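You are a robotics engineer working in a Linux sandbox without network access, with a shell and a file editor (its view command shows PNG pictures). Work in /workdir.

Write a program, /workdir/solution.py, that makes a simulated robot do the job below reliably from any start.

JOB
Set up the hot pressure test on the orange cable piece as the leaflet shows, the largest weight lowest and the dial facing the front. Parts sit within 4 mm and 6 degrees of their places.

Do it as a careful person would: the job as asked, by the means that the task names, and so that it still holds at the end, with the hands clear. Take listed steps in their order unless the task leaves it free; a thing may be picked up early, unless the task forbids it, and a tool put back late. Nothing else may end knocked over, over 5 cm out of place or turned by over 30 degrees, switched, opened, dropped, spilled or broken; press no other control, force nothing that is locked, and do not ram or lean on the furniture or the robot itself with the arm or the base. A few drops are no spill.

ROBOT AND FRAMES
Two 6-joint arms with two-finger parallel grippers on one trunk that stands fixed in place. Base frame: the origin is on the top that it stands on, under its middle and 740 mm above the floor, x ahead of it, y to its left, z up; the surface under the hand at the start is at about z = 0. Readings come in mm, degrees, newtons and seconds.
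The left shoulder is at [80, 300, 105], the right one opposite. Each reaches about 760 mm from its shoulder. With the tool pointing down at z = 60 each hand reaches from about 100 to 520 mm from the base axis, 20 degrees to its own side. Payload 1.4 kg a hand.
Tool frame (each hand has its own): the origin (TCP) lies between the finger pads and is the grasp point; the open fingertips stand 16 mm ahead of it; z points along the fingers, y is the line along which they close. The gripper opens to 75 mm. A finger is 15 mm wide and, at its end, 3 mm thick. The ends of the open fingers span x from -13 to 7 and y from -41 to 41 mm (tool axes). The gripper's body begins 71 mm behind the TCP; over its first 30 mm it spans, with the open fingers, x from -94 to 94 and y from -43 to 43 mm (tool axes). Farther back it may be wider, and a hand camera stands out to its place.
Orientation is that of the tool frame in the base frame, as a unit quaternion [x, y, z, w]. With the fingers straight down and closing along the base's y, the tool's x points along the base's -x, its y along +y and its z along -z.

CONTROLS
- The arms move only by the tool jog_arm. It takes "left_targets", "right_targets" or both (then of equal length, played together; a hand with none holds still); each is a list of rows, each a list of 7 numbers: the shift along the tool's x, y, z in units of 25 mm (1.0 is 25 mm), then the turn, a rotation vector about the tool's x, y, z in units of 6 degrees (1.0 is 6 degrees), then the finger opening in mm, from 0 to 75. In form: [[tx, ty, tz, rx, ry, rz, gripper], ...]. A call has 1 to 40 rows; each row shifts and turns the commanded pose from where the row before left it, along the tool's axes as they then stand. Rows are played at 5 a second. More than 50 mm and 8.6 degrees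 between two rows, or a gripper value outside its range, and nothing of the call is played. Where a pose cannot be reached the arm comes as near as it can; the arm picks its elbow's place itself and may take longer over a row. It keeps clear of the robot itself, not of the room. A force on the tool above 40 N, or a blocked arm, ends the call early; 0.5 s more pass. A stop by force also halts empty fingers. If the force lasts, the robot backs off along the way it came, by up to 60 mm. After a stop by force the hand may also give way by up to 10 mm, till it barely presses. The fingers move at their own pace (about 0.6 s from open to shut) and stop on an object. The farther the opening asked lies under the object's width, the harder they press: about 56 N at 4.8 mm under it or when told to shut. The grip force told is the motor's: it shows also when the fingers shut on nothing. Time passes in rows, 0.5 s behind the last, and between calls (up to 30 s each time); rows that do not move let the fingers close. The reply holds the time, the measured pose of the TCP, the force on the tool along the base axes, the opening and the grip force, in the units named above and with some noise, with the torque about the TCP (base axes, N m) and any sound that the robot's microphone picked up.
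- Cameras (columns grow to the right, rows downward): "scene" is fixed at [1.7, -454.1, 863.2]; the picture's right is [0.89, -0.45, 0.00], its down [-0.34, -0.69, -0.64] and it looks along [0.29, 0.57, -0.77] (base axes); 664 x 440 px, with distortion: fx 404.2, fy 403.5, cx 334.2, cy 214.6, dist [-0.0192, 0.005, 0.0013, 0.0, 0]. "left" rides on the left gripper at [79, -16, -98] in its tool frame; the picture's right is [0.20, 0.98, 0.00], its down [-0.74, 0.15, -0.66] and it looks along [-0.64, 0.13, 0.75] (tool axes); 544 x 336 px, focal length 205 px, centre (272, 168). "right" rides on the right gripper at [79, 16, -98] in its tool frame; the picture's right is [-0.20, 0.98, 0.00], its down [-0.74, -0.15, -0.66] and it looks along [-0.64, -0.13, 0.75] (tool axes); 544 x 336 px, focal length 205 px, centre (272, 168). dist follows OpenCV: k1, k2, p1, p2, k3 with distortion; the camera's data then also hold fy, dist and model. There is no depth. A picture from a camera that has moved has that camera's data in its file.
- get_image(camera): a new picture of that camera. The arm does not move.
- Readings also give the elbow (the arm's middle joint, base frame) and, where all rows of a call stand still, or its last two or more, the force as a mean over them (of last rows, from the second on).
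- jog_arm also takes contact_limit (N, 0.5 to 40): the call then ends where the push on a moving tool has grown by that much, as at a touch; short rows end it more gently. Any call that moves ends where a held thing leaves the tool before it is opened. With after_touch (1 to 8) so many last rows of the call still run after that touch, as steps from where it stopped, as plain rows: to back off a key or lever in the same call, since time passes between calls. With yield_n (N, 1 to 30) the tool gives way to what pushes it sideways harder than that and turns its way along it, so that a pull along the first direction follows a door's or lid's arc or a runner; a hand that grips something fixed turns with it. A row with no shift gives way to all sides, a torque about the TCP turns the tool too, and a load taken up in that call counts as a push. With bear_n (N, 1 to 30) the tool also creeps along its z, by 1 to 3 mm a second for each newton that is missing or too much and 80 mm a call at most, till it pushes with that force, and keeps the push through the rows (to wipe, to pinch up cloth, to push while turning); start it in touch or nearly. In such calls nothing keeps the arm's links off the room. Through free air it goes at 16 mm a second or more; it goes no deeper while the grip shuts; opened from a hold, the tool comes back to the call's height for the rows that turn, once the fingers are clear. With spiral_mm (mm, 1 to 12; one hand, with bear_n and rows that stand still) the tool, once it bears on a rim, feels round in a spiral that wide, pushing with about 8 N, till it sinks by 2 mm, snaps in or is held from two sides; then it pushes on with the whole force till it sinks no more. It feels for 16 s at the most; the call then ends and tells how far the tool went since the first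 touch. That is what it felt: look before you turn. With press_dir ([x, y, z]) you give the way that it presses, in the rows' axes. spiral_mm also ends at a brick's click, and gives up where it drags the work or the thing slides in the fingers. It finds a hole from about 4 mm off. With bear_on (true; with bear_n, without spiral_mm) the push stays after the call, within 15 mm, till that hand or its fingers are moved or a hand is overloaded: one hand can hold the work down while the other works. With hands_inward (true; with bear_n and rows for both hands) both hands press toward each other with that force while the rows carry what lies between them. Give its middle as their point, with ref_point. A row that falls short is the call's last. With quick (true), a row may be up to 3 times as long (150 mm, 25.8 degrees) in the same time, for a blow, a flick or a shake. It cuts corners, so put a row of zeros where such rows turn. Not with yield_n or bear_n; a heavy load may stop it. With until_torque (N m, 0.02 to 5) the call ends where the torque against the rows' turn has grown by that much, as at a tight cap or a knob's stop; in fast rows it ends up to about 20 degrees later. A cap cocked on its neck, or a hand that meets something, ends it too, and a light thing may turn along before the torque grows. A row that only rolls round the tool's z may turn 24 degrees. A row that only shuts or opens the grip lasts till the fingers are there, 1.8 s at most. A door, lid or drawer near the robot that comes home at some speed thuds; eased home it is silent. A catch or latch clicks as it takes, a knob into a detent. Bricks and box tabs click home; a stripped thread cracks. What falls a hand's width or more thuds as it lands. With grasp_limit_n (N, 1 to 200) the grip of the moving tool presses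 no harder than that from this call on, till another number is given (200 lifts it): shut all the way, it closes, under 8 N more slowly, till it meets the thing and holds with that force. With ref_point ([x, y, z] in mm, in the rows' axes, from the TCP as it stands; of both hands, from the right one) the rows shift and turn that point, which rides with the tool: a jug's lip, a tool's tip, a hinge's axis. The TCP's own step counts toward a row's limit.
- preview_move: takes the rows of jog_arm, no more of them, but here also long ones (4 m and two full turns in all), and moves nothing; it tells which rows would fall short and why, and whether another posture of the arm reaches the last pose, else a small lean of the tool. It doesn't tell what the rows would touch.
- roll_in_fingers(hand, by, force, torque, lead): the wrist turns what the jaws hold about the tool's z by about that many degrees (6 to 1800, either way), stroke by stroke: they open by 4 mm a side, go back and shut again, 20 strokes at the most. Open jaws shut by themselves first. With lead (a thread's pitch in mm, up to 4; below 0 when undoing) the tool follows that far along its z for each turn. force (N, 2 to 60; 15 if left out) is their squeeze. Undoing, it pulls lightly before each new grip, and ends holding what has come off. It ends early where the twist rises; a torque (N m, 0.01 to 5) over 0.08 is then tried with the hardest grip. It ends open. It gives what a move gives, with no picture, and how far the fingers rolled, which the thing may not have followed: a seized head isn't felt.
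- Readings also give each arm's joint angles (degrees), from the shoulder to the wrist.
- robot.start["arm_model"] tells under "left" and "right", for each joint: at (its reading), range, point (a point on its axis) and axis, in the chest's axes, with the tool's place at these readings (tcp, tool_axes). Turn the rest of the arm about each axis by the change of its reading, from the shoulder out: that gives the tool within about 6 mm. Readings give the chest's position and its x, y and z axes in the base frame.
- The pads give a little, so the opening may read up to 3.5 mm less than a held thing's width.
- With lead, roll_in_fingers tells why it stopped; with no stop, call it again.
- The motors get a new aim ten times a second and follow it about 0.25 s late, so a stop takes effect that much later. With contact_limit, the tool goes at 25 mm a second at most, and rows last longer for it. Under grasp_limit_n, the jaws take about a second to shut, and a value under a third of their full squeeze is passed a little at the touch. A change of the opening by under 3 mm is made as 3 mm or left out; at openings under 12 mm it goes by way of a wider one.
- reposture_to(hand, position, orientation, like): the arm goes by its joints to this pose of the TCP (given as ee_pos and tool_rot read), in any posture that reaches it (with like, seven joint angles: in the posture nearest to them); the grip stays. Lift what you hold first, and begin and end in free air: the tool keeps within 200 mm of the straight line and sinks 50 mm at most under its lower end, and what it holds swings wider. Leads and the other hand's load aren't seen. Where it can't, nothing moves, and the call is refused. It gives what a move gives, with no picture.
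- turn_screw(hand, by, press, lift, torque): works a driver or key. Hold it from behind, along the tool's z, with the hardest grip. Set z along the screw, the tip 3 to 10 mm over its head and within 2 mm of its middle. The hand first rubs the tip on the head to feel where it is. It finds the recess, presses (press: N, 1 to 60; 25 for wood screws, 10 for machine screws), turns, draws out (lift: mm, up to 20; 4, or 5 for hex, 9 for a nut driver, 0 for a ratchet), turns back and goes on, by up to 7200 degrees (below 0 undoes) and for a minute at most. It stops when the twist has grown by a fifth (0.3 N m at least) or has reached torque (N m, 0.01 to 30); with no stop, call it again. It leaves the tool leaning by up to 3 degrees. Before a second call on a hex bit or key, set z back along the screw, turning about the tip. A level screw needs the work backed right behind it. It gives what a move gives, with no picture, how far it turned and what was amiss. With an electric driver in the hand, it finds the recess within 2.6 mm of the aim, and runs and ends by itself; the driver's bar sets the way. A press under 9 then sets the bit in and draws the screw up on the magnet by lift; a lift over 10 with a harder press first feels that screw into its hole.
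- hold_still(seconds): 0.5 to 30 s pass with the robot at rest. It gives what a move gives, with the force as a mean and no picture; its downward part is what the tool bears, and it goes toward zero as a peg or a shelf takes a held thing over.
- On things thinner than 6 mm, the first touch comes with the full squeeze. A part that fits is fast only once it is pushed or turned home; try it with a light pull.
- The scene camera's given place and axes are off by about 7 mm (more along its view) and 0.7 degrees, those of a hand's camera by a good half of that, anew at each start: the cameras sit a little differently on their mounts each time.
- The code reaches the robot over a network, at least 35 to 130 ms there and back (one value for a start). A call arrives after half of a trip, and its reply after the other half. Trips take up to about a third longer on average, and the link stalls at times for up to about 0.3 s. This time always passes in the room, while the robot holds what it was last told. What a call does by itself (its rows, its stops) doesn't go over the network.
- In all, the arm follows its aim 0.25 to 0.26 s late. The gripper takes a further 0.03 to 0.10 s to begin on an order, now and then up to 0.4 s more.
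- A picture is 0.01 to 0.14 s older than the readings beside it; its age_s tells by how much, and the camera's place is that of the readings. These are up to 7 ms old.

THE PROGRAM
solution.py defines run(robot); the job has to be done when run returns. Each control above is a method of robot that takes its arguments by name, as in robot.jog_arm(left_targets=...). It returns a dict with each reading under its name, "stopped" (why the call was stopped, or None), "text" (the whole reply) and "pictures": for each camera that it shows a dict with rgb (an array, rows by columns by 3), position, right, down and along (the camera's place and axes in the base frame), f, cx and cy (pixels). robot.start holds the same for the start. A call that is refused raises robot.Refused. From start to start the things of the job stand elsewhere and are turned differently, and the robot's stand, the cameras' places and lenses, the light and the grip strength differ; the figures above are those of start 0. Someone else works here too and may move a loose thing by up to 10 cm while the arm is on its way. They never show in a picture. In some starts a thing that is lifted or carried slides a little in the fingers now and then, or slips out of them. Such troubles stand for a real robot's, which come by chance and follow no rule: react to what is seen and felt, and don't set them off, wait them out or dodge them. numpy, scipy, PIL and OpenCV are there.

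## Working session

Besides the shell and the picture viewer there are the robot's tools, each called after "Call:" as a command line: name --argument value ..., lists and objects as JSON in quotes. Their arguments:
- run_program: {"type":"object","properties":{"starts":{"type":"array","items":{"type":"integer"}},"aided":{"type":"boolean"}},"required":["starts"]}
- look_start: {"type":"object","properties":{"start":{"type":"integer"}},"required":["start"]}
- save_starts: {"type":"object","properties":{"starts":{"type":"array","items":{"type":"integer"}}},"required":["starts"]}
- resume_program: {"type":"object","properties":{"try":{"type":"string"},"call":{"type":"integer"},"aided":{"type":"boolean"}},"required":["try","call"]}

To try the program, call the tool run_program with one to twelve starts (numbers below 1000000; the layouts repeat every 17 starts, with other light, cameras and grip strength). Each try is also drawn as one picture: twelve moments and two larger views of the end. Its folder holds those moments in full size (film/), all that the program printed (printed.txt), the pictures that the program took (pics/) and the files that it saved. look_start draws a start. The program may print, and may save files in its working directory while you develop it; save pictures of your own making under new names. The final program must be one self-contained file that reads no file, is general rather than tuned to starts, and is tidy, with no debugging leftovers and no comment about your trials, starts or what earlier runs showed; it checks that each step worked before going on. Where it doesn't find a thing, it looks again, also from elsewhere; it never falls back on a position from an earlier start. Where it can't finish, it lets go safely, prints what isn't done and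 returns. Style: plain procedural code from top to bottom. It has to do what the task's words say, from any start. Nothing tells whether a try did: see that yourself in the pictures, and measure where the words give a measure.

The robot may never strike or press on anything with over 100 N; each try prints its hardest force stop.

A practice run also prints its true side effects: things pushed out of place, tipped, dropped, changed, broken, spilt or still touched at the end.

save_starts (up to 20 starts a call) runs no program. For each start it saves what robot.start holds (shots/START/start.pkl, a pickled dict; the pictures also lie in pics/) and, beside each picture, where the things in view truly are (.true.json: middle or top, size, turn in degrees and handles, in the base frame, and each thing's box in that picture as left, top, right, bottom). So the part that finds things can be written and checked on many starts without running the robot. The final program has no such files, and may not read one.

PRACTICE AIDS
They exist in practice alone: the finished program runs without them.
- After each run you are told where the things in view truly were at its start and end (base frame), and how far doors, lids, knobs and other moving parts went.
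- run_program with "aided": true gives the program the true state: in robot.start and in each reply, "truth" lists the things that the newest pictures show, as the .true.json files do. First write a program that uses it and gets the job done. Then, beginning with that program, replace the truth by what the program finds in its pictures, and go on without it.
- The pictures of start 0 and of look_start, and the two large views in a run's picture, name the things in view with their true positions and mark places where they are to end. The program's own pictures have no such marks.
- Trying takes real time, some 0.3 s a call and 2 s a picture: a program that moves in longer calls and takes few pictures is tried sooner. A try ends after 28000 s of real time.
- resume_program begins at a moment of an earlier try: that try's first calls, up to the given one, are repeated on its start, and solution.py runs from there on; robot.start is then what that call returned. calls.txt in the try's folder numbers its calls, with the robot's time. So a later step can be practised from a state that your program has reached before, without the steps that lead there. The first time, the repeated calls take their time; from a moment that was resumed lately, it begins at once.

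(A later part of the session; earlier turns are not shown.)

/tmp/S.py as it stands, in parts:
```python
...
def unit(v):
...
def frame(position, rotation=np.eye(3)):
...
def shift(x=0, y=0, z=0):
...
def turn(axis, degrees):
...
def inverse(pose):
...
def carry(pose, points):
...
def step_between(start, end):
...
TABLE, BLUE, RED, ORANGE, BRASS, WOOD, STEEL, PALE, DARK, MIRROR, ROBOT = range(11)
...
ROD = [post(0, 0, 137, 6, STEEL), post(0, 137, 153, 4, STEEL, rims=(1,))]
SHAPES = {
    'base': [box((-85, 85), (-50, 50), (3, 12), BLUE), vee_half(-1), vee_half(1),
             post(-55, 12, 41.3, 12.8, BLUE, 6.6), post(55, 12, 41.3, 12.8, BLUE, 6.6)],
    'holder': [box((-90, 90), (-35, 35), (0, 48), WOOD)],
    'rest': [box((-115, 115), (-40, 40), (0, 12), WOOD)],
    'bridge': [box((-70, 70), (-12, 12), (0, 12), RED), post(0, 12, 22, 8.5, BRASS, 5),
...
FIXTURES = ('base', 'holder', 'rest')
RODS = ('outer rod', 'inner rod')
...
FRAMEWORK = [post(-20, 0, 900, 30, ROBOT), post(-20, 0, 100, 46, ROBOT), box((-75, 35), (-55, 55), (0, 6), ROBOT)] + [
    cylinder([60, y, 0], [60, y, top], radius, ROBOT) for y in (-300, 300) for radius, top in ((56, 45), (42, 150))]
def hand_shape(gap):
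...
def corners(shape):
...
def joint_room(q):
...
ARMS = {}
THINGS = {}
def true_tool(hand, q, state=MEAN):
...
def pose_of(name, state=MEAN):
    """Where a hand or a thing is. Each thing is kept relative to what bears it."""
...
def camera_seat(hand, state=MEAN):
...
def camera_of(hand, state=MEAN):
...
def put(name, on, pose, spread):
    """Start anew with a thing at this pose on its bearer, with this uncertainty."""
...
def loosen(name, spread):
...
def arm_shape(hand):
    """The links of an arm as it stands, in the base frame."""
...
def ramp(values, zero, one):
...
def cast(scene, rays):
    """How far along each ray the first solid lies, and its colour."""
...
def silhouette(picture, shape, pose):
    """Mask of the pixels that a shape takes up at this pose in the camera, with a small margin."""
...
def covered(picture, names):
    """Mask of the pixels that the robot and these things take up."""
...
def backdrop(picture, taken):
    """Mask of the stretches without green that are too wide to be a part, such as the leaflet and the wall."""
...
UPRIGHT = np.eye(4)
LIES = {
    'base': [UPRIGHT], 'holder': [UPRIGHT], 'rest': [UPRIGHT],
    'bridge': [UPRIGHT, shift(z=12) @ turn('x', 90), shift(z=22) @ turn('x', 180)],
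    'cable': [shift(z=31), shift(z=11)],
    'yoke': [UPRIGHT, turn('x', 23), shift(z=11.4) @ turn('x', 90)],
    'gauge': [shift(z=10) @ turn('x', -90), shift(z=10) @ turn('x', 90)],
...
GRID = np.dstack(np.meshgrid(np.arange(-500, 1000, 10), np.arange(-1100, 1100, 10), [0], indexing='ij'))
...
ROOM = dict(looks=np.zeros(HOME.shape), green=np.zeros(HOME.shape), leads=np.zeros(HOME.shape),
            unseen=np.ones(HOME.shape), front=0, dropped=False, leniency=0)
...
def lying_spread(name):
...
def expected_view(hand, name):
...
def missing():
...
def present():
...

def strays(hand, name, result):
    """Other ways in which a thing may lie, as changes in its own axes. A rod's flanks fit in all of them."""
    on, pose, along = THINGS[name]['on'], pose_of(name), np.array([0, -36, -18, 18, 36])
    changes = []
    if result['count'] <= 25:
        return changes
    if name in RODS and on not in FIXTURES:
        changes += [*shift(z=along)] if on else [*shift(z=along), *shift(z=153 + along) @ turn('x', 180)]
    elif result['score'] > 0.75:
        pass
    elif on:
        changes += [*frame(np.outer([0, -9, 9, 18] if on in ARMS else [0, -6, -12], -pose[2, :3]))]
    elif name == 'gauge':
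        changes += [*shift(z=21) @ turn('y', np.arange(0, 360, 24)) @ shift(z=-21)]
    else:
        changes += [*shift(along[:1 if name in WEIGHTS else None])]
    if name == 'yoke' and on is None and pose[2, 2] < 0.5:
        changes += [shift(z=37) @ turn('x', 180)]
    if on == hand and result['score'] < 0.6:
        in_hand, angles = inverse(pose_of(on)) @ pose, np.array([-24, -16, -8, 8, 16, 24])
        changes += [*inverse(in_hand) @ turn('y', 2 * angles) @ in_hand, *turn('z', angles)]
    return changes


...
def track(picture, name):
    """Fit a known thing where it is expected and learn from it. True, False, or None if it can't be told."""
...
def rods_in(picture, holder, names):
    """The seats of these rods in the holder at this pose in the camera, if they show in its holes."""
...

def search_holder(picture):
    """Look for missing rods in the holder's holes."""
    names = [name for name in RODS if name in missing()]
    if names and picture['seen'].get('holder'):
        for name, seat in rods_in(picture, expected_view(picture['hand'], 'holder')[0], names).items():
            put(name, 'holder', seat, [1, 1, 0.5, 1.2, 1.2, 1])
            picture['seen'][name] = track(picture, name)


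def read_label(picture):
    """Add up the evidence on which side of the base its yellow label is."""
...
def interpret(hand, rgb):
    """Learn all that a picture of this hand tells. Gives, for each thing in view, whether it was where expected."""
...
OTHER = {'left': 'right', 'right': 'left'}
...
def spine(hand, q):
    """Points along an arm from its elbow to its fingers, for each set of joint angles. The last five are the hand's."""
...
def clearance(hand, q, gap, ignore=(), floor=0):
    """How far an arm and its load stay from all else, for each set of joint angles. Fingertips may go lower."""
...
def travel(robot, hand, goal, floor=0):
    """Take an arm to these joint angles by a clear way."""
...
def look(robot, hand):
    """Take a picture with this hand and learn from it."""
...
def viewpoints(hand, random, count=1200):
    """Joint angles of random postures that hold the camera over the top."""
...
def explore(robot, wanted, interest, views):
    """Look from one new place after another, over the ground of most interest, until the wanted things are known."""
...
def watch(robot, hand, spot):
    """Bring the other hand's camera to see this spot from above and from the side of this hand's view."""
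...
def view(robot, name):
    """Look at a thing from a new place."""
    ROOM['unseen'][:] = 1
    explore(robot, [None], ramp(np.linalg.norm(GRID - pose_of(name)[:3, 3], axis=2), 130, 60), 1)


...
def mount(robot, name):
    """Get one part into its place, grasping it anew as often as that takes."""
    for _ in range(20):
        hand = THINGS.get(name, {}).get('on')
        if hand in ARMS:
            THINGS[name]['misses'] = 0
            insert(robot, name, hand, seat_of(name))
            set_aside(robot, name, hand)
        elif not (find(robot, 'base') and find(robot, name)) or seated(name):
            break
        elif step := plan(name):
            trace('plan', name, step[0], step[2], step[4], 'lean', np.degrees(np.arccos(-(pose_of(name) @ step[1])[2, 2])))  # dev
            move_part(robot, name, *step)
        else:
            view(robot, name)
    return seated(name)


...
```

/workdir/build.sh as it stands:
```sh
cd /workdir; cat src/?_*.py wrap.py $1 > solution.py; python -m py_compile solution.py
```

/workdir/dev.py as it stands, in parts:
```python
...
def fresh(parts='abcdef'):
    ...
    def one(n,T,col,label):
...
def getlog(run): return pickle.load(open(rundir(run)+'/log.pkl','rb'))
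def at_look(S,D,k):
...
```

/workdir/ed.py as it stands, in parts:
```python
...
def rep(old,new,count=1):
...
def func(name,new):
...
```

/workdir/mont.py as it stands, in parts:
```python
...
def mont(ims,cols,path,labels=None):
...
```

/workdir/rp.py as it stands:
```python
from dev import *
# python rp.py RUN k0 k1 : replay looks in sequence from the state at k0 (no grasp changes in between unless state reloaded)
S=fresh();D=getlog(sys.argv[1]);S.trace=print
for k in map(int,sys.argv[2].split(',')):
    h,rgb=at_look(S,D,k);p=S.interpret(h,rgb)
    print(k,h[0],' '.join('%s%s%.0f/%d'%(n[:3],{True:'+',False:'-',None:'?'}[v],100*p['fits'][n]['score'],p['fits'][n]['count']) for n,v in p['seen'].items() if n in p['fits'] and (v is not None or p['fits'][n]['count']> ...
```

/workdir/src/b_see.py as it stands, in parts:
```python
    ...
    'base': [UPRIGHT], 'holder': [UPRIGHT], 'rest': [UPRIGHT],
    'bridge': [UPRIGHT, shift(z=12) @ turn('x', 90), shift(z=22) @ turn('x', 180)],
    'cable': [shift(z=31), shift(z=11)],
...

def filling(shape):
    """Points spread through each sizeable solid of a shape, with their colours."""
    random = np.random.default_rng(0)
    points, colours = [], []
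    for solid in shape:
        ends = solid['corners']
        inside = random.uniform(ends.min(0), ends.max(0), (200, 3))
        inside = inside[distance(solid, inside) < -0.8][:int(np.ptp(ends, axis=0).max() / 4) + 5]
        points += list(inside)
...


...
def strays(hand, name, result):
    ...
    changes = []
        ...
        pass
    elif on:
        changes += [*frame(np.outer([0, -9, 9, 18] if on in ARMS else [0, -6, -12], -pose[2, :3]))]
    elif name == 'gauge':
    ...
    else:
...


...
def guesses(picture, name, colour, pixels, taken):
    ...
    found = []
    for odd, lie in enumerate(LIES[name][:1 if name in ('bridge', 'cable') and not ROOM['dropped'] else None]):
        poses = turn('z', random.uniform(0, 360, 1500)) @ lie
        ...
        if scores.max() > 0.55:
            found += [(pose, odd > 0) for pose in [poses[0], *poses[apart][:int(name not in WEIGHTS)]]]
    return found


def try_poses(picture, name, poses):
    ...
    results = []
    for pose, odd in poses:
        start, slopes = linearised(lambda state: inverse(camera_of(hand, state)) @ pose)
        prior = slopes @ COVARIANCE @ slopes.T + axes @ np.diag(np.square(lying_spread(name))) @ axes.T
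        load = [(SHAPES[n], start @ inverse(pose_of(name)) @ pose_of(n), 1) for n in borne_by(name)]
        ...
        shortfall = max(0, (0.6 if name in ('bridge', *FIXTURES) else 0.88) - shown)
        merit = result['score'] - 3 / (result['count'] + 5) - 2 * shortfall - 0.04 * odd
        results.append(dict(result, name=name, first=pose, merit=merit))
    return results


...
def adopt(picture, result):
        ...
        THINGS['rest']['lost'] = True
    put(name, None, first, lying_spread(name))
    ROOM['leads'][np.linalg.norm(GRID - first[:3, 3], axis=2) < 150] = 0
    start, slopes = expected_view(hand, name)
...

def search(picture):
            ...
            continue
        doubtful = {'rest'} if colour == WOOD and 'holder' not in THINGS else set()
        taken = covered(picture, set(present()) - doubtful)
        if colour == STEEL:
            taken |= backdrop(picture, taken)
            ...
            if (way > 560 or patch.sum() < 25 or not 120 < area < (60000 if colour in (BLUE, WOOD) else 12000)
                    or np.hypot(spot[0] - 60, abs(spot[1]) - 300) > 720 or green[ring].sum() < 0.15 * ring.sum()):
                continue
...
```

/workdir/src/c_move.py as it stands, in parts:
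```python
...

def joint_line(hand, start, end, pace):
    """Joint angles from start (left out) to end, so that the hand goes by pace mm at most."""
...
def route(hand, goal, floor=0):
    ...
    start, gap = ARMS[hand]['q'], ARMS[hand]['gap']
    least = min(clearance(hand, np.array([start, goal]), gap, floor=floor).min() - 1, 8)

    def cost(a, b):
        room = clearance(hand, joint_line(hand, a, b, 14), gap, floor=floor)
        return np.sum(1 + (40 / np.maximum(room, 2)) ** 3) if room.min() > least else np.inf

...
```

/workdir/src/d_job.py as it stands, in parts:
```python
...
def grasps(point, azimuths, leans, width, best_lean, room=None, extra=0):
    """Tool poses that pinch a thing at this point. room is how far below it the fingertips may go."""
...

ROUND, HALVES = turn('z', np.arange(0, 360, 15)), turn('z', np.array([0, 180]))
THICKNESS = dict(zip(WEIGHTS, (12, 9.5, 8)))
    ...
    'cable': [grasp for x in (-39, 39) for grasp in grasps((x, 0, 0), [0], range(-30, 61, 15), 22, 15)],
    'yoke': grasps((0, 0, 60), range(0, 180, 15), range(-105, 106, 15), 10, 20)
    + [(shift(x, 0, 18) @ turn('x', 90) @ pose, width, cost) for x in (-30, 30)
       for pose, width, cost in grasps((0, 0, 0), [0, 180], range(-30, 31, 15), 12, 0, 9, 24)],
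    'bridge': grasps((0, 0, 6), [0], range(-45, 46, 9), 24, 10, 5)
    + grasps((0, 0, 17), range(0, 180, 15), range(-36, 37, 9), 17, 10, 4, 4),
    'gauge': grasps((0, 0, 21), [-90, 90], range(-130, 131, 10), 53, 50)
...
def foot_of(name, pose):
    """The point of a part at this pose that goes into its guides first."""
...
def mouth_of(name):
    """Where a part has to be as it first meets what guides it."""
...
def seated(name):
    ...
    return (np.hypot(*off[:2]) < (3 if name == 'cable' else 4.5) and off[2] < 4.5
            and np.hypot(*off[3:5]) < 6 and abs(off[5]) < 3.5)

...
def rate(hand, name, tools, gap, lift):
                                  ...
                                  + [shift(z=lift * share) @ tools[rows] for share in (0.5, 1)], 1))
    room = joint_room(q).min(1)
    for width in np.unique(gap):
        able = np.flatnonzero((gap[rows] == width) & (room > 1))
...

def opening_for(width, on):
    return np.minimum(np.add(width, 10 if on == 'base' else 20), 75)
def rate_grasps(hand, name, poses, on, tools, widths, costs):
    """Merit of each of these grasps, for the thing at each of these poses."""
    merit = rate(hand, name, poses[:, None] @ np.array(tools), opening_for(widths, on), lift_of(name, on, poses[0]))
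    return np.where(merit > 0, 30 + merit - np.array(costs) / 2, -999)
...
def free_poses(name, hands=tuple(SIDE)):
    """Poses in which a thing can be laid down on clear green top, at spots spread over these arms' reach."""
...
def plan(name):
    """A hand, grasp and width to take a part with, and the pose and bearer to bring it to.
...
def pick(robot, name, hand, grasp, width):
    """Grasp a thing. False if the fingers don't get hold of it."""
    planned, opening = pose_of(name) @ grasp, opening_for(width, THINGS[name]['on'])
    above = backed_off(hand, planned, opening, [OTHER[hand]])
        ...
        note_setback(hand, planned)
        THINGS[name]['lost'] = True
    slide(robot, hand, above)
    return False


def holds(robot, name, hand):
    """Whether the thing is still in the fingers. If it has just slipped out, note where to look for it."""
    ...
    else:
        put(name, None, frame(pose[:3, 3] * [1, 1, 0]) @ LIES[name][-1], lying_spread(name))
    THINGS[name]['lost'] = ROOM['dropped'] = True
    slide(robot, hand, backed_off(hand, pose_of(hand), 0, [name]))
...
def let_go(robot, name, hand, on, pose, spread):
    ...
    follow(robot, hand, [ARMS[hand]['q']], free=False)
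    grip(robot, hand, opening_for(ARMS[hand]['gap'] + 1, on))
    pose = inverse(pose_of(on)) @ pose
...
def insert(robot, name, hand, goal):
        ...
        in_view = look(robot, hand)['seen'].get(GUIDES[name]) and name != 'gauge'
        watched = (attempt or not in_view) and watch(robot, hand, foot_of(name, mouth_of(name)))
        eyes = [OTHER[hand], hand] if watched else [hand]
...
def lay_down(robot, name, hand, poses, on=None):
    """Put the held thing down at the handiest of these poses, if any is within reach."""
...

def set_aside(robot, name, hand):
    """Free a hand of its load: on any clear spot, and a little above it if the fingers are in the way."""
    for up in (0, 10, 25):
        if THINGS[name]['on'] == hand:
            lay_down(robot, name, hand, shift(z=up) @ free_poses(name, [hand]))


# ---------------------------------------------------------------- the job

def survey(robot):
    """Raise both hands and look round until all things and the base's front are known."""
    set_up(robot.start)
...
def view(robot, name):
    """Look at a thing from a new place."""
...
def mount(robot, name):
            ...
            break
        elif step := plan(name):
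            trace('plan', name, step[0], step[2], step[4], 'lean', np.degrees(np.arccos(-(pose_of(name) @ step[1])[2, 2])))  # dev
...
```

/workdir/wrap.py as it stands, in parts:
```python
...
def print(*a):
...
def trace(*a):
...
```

```bash
cd /workdir; cp -r src src_019; cat > e.py <<'E'
from ed import *
# --- arm-arm and goal clearance
rep("""    least = min(clearance(hand, np.array([start, goal]), gap, floor=floor).min() - 1, 8)
""","""    here, there = clearance(hand, np.array([start, goal]), gap, floor=floor)
    least = min(here - 1, there - 1, 8)
    if there < -3 or arm_gap(hand, goal[None])[0] < 20:
        return None
""")
rep("""        return np.sum(1 + (40 / np.maximum(room, 2)) ** 3) if room.min() > least else np.inf""",
"""        return np.sum(1 + (40 / np.maximum(room, 2)) ** 3 + 2000 * (room < 0)) if room.min() > least else np.inf""")
rep("""def joint_line(""",'''def arm_gap(hand, q):
    """How far an arm stays from the other one, for each set of joint angles."""
    other = spine(OTHER[hand], ARMS[OTHER[hand]]['q'])
    return np.linalg.norm(spine(hand, q)[:, :, None] - other, axis=3).min((1, 2)) - 100


def joint_line(''')
# --- lies
rep("""    'bridge': [UPRIGHT, shift(z=12) @ turn('x', 90), shift(z=22) @ turn('x', 180)],""","""    'bridge': [UPRIGHT, shift(z=12) @ turn('x', 90)],""")
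rep("""def filling(shape):""",'''def lies_of(name):
    """Each way that a thing may lie, with its spread and its handicap. What was dropped may lie on other things."""
    lies = [(lie, lying_spread(name), 0.04 * (k > 0)) for k, lie in enumerate(LIES[name])]
    if not ROOM['dropped'] or name in FIXTURES:
        return lies[:1 if name in ('bridge', 'cable') else None]
    return lies + [(shift(z=up) @ LIES[name][-1 if name in ('yoke', 'cable') else 0], [40, 40, 6, 9, 9, 30], 0.08)
                   for up in ((20, 48) if name in RODS else (12,))]


def filling(shape):''')
rep("""    for odd, lie in enumerate(LIES[name][:1 if name in ('bridge', 'cable') and not ROOM['dropped'] else None]):""","""    for lie, *terms in lies_of(name):""")
rep("""[(pose, odd > 0) for pose in""","""[(pose, *terms) for pose in""")
rep("""    for pose, odd in poses:""","""    for pose, spread, handicap in poses:""")
rep("""np.diag(np.square(lying_spread(name))) @ axes.T""","""np.diag(np.square(spread)) @ axes.T""")
rep("""- 2 * shortfall - 0.04 * odd
        results.append(dict(result, name=name, first=pose, merit=merit))""","""- 2 * shortfall - handicap
        results.append(dict(result, name=name, first=pose, spread=spread, merit=merit))""")
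rep("""    put(name, None, first, lying_spread(name))
    ROOM""","""    put(name, None, first, result['spread'])
    ROOM""")
rep("""        doubtful = {'rest'} if colour == WOOD and 'holder' not in THINGS else set()
        taken = covered(picture, set(present()) - doubtful)
""","""        bare = {'rest'} if colour == WOOD and 'holder' not in THINGS else set()
        if ROOM['dropped'] and colour in (STEEL, RED, ORANGE):
            bare = {'holder', 'rest'}
        taken, ground = covered(picture, set(present()) - bare), green | covered(picture, bare & set(present()))
""")
rep("or green[ring].sum() < 0.15","or ground[ring].sum() < 0.15")
rep("""        put(name, None, frame(pose[:3, 3] * [1, 1, 0]) @ LIES[name][-1], lying_spread(name))
""","""        lies = np.vstack([turn('z', np.arange(360)) @ lie for lie in LIES[name][name == 'yoke':]])
        lie = lies[np.linalg.norm(step_between(pose, lies)[:, 3:], axis=1).argmin()]
        put(name, None, frame(pose[:3, 3] * [1, 1, 0]) @ lie, lying_spread(name))
""")
# --- bridge on its side
rep("""    + grasps((0, 0, 17), range(0, 180, 15), range(-36, 37, 9), 17, 10, 4, 4),""","""    + grasps((0, 0, 17), range(0, 180, 15), range(-36, 37, 9), 17, 10, 4, 4) + from_the_side(6),""")
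rep("""    'yoke': grasps((0, 0, 60), range(0, 180, 15), range(-105, 106, 15), 10, 20)
    + [(shift(x, 0, 18) @ turn('x', 90) @ pose, width, cost) for x in (-30, 30)
       for pose, width, cost in grasps((0, 0, 0), [0, 180], range(-30, 31, 15), 12, 0, 9, 24)],""","""    'yoke': grasps((0, 0, 60), range(0, 180, 15), range(-105, 106, 15), 10, 20) + from_the_side(18),""")
rep("""ROUND, HALVES = ""","""def from_the_side(height):
    \"\"\"Grasps of a level bar at this height by its upper and lower faces, for when it has fallen over.\"\"\"
    return [(shift(x, 0, height) @ turn('x', 90) @ pose, width, cost) for x in (-30, 30)
            for pose, width, cost in grasps((0, 0, 0), [0, 180], range(-30, 31, 15), 12, 0, 9, 24)]


ROUND, HALVES = """)
# --- opening
func('opening_for','''def opening_for(name, width, on):
    return np.minimum(np.add(width, 10 if on == 'base' and name != 'gauge' else 20), 75)''')
rep("opening_for(widths, on)","opening_for(name, widths, on)")
rep("opening_for(width, THINGS[name]['on'])","opening_for(name, width, THINGS[name]['on'])")
rep("opening_for(ARMS[hand]['gap'] + 1, on)","opening_for(name, ARMS[hand]['gap'] + 1, on)")
# --- lenient rating when holding
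rep("""    room = joint_room(q).min(1)
""","""    room = joint_room(q).min(1) + 6 * (THINGS[name]['on'] == hand)
""")
func('set_aside','''def set_aside(robot, name, hand):
    """Free a hand of its load on any clear spot. If the fingers are in the way, it stands on an edge and tips over."""
    for tilt in (0, 15, 40, 70):
        if THINGS[name]['on'] == hand:
            poses = free_poses(name, [hand])
            if tilt:
                tilts = ROUND[::6] @ turn('x', tilt) @ inverse(ROUND[::6])
                poses = frame(poses[::3, None, :3, 3], tilts[:, :3, :3] @ poses[::3, None, :3, :3]).reshape(-1, 4, 4)
                poses[:, 2, 3] -= carry(poses, corners(SHAPES[name]))[..., 2].min(1)
                ROOM['dropped'] = True
            lay_down(robot, name, hand, poses)''')
# --- watching
func('watch','''def watch(robot, hand, spot, liking):
    """Bring this hand's camera to a clear view of a spot. liking rates the directions of sight."""
    other = OTHER[hand]
    q = viewpoints(hand, np.random.default_rng(int(ROOM['looks'].sum())), 12000)
    cameras = true_tool(hand, q) @ camera_seat(hand)
    seen = carry(inverse(cameras), spot + np.array([[0, 0, 0], [0, 0, 30], [0, 0, -15]]))
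    across, along = (seen[:, 0, :2] / np.maximum(seen[:, 0, 2:], 1)).T
    gains = (np.abs(across) < 0.8) * (along > -0.55) * (along < -0.15) * liking(unit(spot - cameras[:, :3, 3]))
    gains /= np.maximum(np.linalg.norm(seen[:, 0], axis=1), 220) ** 2
    best = np.argsort(-gains)[:min(np.count_nonzero(gains), 150)]
    for k in best[clearance(hand, q[best], ARMS[hand]['gap']) > 50] if len(best) else ():
        back = inverse(cameras[k])
        robot_parts = [(hand_shape(ARMS[other]['gap']), back @ pose_of(other), 5), (FRAMEWORK + arm_shape(other), back, 8)]
        if (cast(robot_parts, seen[k])[0] > 1).all() and travel(robot, hand, q[k]):
            trace('watch', seen[k, 0], unit(spot - cameras[k, :3, 3]))  # dev
            return True
    return False


def second_view(robot, hand, spot):
    """Have the other hand see this spot from above and from the side of this hand's view."""
    first = unit((spot - camera_of(hand)[:3, 3]) * [1, 1, 0])
    return watch(robot, OTHER[hand], spot,
                 lambda sight: ramp(-sight[:, 2], 0.15, 0.4) * (1.1 - (sight @ first) ** 2) * (1 - sight[:, 2] ** 4))


def check_dial(robot, hand):
    """The gauge turns freely in its bush, and its front tells little of that: look at it twice from above."""
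    loosen('gauge', [0, 0, 0, 0, 0, 10])
    gauge, sightings = pose_of('gauge') @ shift(z=21), 0
    for eye in (hand, OTHER[hand]) * 2:
        last = unit(gauge[:3, 3] - camera_of(eye)[:3, 3])
        if sightings < 2 and watch(robot, eye, gauge[:3, 3], lambda sight: (
                ramp(-sight[:, 2], 0.2, 0.8) * ramp(sight @ gauge[:3, 1], -0.7, 0.3) * ramp(sight @ last, 1, 0.85))):
            sightings += bool(look(robot, eye)['seen']['gauge'])
    THINGS['gauge']['lost'] |= not sightings''')
rep("and watch(robot, hand, foot_of(name, mouth_of(name)))","and second_view(robot, hand, foot_of(name, mouth_of(name)))")
rep("""        THINGS[name]['lost'] = True


def tool_for""","""        THINGS[name]['lost'] = True
    if name == 'gauge' and on == 'base':
        check_dial(robot, hand)


def tool_for""")
rep("""    elif on:
        changes +=""","""    elif name == 'gauge' and on == 'base':
        changes += [*turn('z', np.arange(-75, 91, 15))]
    elif on:
        changes +=""")
rep("abs(off[5]) < 3.5)","abs(off[5]) < 3)")
# --- mount
rep("""        elif step := plan(name):""","""        elif THINGS[name]['sightings'] < 2 and THINGS[name]['on'] is None and not second_look:
            view(robot, name)
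        elif step := plan(name):""") if 0 else None
E
python e.py; grep -n "def seated" -A10 src/d_job.py | head -3; cat sim.py
```

```text
89:def seated(name):
90-    """Whether a part was seen to stand in its place. Guides leave less play than the camera's error."""
91-    if name not in present() or THINGS[name]['on'] != 'base':
from dev import *
def world(s,seed=0):
    S=fresh();st=pickle.load(open(f'shots/{s}/start.pkl','rb'));S.set_up(st);T=truth_of(s);rnd=np.random.default_rng(seed)
    for n in S.NAMES:
        if n in S.RODS:
            continue
        ts=[t for t in T if t['name']==TN[n]]
        if not ts: print('no',n);continue
        t=ts[0];lie=np.eye(4)
        if n=='gauge': lie=S.turn('x',-90 if s!=3 else 90)
        if n=='yoke': lie=S.turn('x',t['tilt'])
        R=S.turn('z',t['yaw']+(180*rnd.integers(2) if n=='gauge' else 0))@lie;e=S.corners(S.SHAPES[n]);c=(e.min(0)+e.max(0))/2
        p=np.array(t['centre'],float)-R[:3,:3]@c
        if n in('rest','base'): p[2]=0
        S.put(n,None,S.frame(p)@R,np.zeros(6))
    for n,x in zip(S.RODS,(-60,-10)): S.put(n,'holder',S.shift(x,0,6),np.zeros(6))
    G=S.GRID;blocked=np.zeros(G.shape[:2],bool)
    for t in T:
        if t['name']=='leaflet':
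            L=S.carry(S.inverse(S.frame([*t['centre'][:2],0])@S.turn('z',t['yaw'])),G);blocked|=((abs(L[...,0])<220)&(L[...,1]>-96))|(L[...,1]>130)
    blocked|=(G[...,0]<-60)
    S.ROOM['space']=10*(S.distance_transform_edt(~blocked)-S.distance_transform_edt(blocked));S.ROOM['front']=1;S.ROOM['green']=1.*~blocked
    for h in S.SIDE: S.ARMS[h]['q']=S.TUCKED+0
    S.ORDER=S.order_of_work()
    return S
def tilt(T): return np.degrees(np.arccos(-T[2,2]))
if __name__=='__main__':
  for s in map(int,sys.argv[1].split(',')):
    S=world(s,int(sys.argv[2]) if len(sys.argv)>2 else 0);out=[];t0=time.time();tr=[];S.trace=lambda *a:tr.append(a)
    for n in S.ORDER:
        if n not in S.THINGS: continue
        o=n[:3]+':'
        for it in range(4):
            tr.clear();p=S.plan(n)
            if p is None: o+='-----(%d)'%tr[0][2];break
            h,g,w,goal,on=p;final=on=='base' and np.allclose(goal,S.seat_of(n))
            o+='%s%s%.0f/%.0f%s'%(h[0],'' if final else '>seat' if on else '>top',tr[0][3] if tr[0][3]>0 else 0,tilt(goal@g),'B' if w==17 else '')
            if final: break
            o+=',';S.put(n,on,S.inverse(S.pose_of(on))@goal,np.zeros(6))
        out.append(o)
        S.put(n,'base',S.inverse(S.pose_of('base'))@S.seat_of(n),np.zeros(6))
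    print(s,' '.join(out),'%.0fs'%(time.time()-t0),flush=True)
```

```bash
cd /workdir; cat > e.py <<'E'
from ed import *
rep("""    for _ in range(20):
        hand = THINGS.get(name, {}).get('on')
""","""    for attempt in range(20):
        hand = THINGS.get(name, {}).get('on')
        if attempt % 6 == 5 and name in present() and hand is None:
            forget(name)
""")
rep("""def strays(""",'''def forget(name):
    """Have a thing searched for afresh. Only its spot is kept, out of sight under the top."""
    put(name, None, shift(z=-1000) @ pose_of(name), np.zeros(6))
    THINGS[name]['lost'] = True


def strays(''')
rep("""    ROOM['unseen'][:] = 1
    explore(robot, [None], ramp(np.linalg.norm(GRID - pose_of(name)[:3, 3], axis=2), 130, 60), 1)""","""    ROOM['unseen'][:] = 1
    explore(robot, [None], ramp(np.linalg.norm(GRID - pose_of(name)[:3, 3] * [1, 1, 0], axis=2), 130, 60), 1)""")
E
python e.py; export OMP_NUM_THREADS=1; cat > a.py <<'E'
from dev import *
S=fresh();D=getlog('019_start38');S.trace=lambda *a:None
for k in (15,16,17,18,19,20,21,22,23):
    h,rgb=at_look(S,D,k);S.forget('inner rod');t=time.time();p=S.interpret(h,rgb)
    T=S.pose_of('inner rod');print(k,'inner rod' in S.present(),S.THINGS['inner rod']['on'],S.carry(T,[[0,0,76]])[0],T[:3,2],[(r['name'][:3],round(r['merit'],2),round(r['score'],2),r['count'],r['first'][2,3].round()) for r in p['tried']],round(time.time()-t,1))
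E
python a.py; python rp.py 019_start43 117,118; (python sim.py 0,1,2,3,4,5,6,7,8 & python sim.py 9,10,11,12,13,14,15,16; wait) | sort -n | cut -c1-200
```

```text
15 False None [ 593.04 -234.96 -994.  ] [ 0. -1.  0.] [('inn', np.float64(0.49), np.float64(0.99), 79, np.float64(54.0))] 0.7
16 False None [ 593.04 -234.96 -994.  ] [ 0. -1.  0.] [('inn', np.float64(-0.26), np.float64(0.48), 38, np.float64(6.0))] 1.4
17 True holder [ 651.91 -141.99   86.59] [ 0.01 -0.01  1.  ] [] 0.6
18 False None [ 651.91 -141.99 -913.41] [ 0.01 -0.01  1.  ] [] 0.5
19 False None [ 651.91 -141.97 -913.42] [ 0.01 -0.01  1.  ] [] 0.6
20 True holder [ 650.46 -138.3    81.9 ] [-0.01  0.03  1.  ] [('inn', np.float64(0.28), np.float64(0.97), 53, np.float64(54.0))] 1.4
21 False None [ 650.46 -138.3  -918.1 ] [-0.01  0.03  1.  ] [('inn', np.float64(0.58), np.float64(0.62), 65, np.float64(6.0)), ('inn', np.float64(0.74), np.float64(0.94), 39, np.float64(26.0))] 0.9
22 False None [ 650.3 -138.2 -918.1] [-0.01  0.03  1.  ] [('inn', np.float64(0.41), np.float64(0.52), 114, np.float64(54.0))] 1.1
23 False None [ 650.32 -138.18 -918.1 ] [-0.01  0.03  1.  ] [] 0.5
      strayed gauge [0. 0. 0.] 59.119186637496185 22.627423756406817 0.792839511634396
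117 l bas+84/95 hol+98/91 bri+81/156 cab+87/42 yok+89/96 lar+96/51 sma+96/22 gau+79/165 out+84/20 inn+91/44
      strayed gauge [0. 0. 0.] 27.187038091706075 -14.905110309222707 0.7118611910232098
118 r bas+83/149 hol+99/60 bri+87/116 cab+73/55 yok+84/86 lar+97/24 gau+71/116 out+92/37 inn+80/24
0 inn:l111/20 out:l114/10 cab:r100/45 yok:l109/30 lar:l101/15 med:l101/10 sma:l98/35 bri:l90/36B gau:l89/90 14s
no large weight
no large weight
1 out:l111/10 inn:l114/20 cab:r100/45 yok:l109/30 lar:l100/20 med:l101/10 sma:r100/25 bri:r107/36B gau:l94/80 11s
2 out:l110/10 inn:l113/20 cab:r98/0 yok:l107/30 lar:r99/20 med:l101/10 sma:l101/15 bri:r107/36B gau:l81/90 13s
3 inn:l110/20 out:l114/10 cab:r99/45 yok:r96/30 lar:r100/20 med:r101/15 sma:r101/15 bri:l105/18B gau:l>seat67/50,l109/40 14s
4 inn:r107/50 out:r99/60 cab:r98/15 yok:l87/60 lar:r91/30 med:l95/40 sma:r98/40 bri:l>top0/36B,l103/36B gau:l69/69 9s
5 inn:r106/10 out:r113/20 cab:r99/15 yok:r>top0/22,r106/45 lar:r99/15 med:r87/0 sma:r100/15 bri:r84/27B gau:l>seat70/60,l100/80 9s
6 out:l112/10 inn:l114/10 cab:r99/45 yok:r108/45 lar:l99/20 med:l101/10 sma:r100/25 bri:l107/27B gau:l>top0/20,l94/80 12s
7 inn:l111/10 out:l113/10 cab:r100/45 yok:r108/45 lar:l100/20 med:l101/10 sma:r100/25 bri:r107/36B gau:l80/90 8s
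8 inn:l111/10 out:l114/10 cab:r100/45 yok:l106/30 med:l105/15 sma:r100/20 bri:l105/18B gau:l96/60 12s
9 inn:l109/20 out:l113/20 cab:r98/0 yok:l107/30 lar:r93/30 med:l101/15 sma:r101/15 bri:r108/27B gau:r86/90 14s
10 inn:l111/10 out:l114/10 cab:l91/30 yok:l109/30 lar:l100/15 med:l101/10 sma:l100/30 bri:l97/18B gau:l81/69 9s
11 out:l111/10 inn:l114/10 cab:r98/0 yok:r107/45 lar:r96/30 med:r101/15 sma:r100/15 bri:r97/36B gau:r>seat68/100,l111/30 18s
12 out:l111/20 inn:l114/20 cab:r100/45 yok:l107/30 lar:l100/20 med:l101/10 sma:r100/25 bri:l107/27B gau:l97/50 11s
13 out:l108/40 inn:l114/20 cab:r100/45 yok:r107/30 lar:r100/15 med:r101/10 sma:r101/15 bri:l105/36B gau:r85/69 12s
14 inn:l111/10 out:l113/20 cab:r100/45 yok:r93/60 lar:l100/20 med:l101/10 sma:l100/20 bri:r106/36B gau:l93/80 11s
15 inn:l111/20 out:l113/20 cab:l95/47 yok:l106/30 lar:l100/15 med:l101/10 sma:l100/25 bri:l105/27B gau:l92/90 9s
16 out:l110/20 inn:l114/10 cab:r97/0 yok:r106/30 med:r105/15 sma:r101/15 bri:r107/27B gau:l75/90 11s
```

```bash
cd /workdir; export OMP_NUM_THREADS=1; cat > a.py <<'E'
from dev import *
S=fresh();D=getlog('019_start38');ims=[]
for k in (16,17,18,21):
    h,rgb=at_look(S,D,k);S.forget('inner rod');S.search_holder=lambda p:None;p=S.interpret(h,rgb)
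    taken=S.covered(p,set(S.present())-{'holder','rest'});bd=S.backdrop(p,taken)
    im=np.dstack([p['maps'][S.STEEL]*255,taken*120,bd*160]).astype(np.uint8)
    ims+=[np.ascontiguousarray(im[::-1,::-1])]
mont(ims,2,'v/a.png')
E
python a.py
```

```text
(no output)
```

View /workdir/v/a.png

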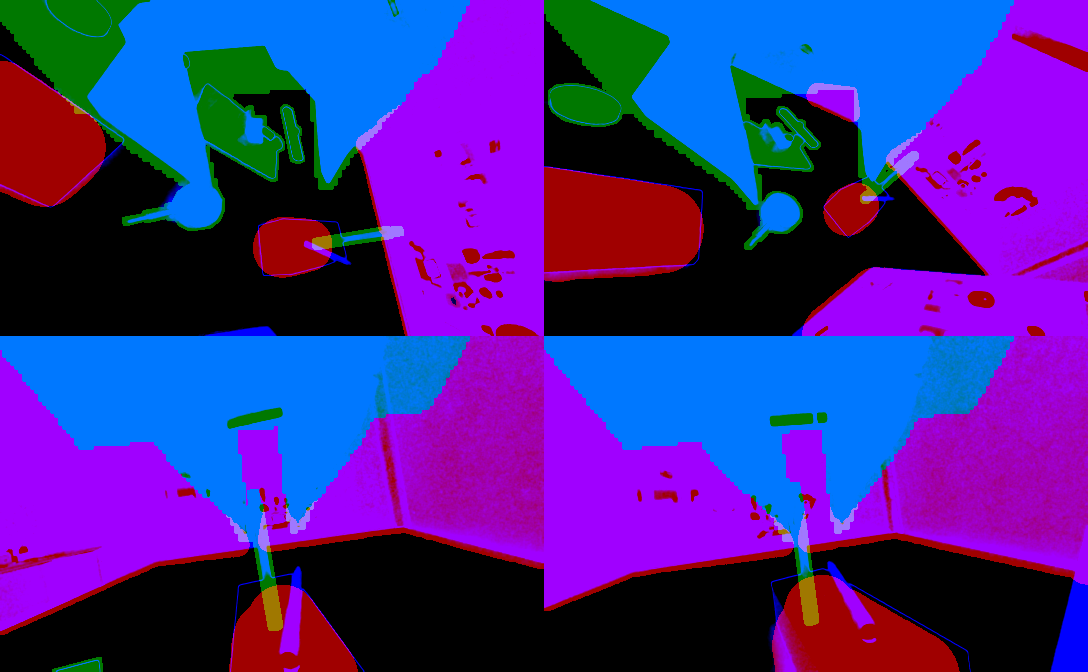

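```bash
cd /workdir; export OMP_NUM_THREADS=1; cat > e.py <<'E'
from ed import *
rep("""        taken, ground = covered(picture, set(present()) - bare), green | covered(picture, bare & set(present()))
        if colour == STEEL:
            taken |= backdrop(picture, taken)
""","""        known, taken = covered(picture, present()), covered(picture, set(present()) - bare)
        ground = green | (known & ~taken)
        if colour == STEEL:
            taken |= backdrop(picture, known) & ~known
""")
func('search_holder','''def search_holder(picture):
    """Look for missing rods in the holder's holes, unless they would stand in line with a known one."""
    names = [name for name in RODS if name in missing()]
    if names and picture['seen'].get('holder'):
        holder, taken = expected_view(picture['hand'], 'holder')[0], covered(picture, set(RODS) - set(names))
        for name, seat in rods_in(picture, holder, names).items():
            mask = silhouette(picture, ROD, holder @ seat)
            if len(names) == 2 or taken[mask].sum() < 0.4 * mask.sum():
                put(name, 'holder', seat, [1, 1, 0.5, 1.2, 1.2, 1])
                picture['seen'][name] = track(picture, name)''')
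E
python e.py; cat > a.py <<'E'
from dev import *
S=fresh();D=getlog('019_start38');S.trace=lambda *a:None
for k in range(15,60):
    h,rgb=at_look(S,D,k);S.forget('inner rod');t=time.time();p=S.interpret(h,rgb)
    T=S.pose_of('inner rod')
    if 'inner rod' in S.present(): print(k,S.THINGS['inner rod']['on'],S.carry(T,[[0,0,76]])[0],T[:3,2],round(p['fits']['inner rod'].get('merit',0),2),round(time.time()-t,1))
    elif p['tried']: print(k,'no',[('%.2f %.2f %d'%(r['merit'],r['score'],r['count'])) for r in p['tried'] if r['score']>.7])
E
python a.py
```

```text
15 no ['0.49 0.99 76']
16 None [ 665.53 -161.21   54.88] [-1.   -0.01  0.06] 0.82 0.9
17 no []
18 None [ 675.2  -160.26   51.09] [ 1.   -0.02 -0.02] 0.86 0.6
19 None [ 680.08 -161.18   52.65] [ 1.   -0.03 -0.02] 0.83 0.7
20 no ['0.28 0.97 53']
21 None [ 668.96 -162.13   51.42] [ 1.   -0.03  0.01] 0.82 0.8
22 no []
23 no []
24 no ['0.71 0.83 81']
25 None [ 674.17 -160.82   50.74] [ 1.   -0.04 -0.05] 0.86 0.8
26 None [ 676.77 -162.     50.96] [ 1.   -0.05 -0.04] 0.84 1.2
27 None [ 665.9  -159.55   50.87] [ 1.   -0.03 -0.02] 0.81 0.9
28 no []
29 no []
30 no []
31 no []
32 no []
35 no []
36 None [ 662.02 -157.8    53.89] [ 1.   -0.04 -0.01] 0.81 0.6
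37 no []
38 no []
39 no []
40 no ['0.32 0.76 54']
41 no []
42 no ['0.12 0.91 38']
43 no []
44 no []
45 no ['-0.80 0.82 8']
46 no []
47 no ['0.64 0.97 87']
48 no []
49 None [ 687.58 -161.38   49.28] [ 1.   -0.03 -0.04] 0.86 0.5
50 None [ 660.79 -159.17   53.42] [ 1.   -0.03 -0.  ] 0.81 0.7
51 None [ 666.98 -158.15   51.3 ] [ 1.   -0.03  0.01] 0.84 0.4
52 no ['0.63 0.88 92']
53 no ['0.74 0.85 82']
55 None [ 663.99 -159.25   52.88] [ 1.   -0.03  0.  ] 0.81 0.4
56 None [ 663.97 -158.76   51.07] [ 1.   -0.03  0.01] 0.84 0.4
57 no []
58 no []
59 None [ 679.7  -162.46   50.45] [ 1.   -0.05 -0.04] 0.87 0.4
```

```bash
cd /workdir; bash build.sh drops.py
```

```text
(no output)
```

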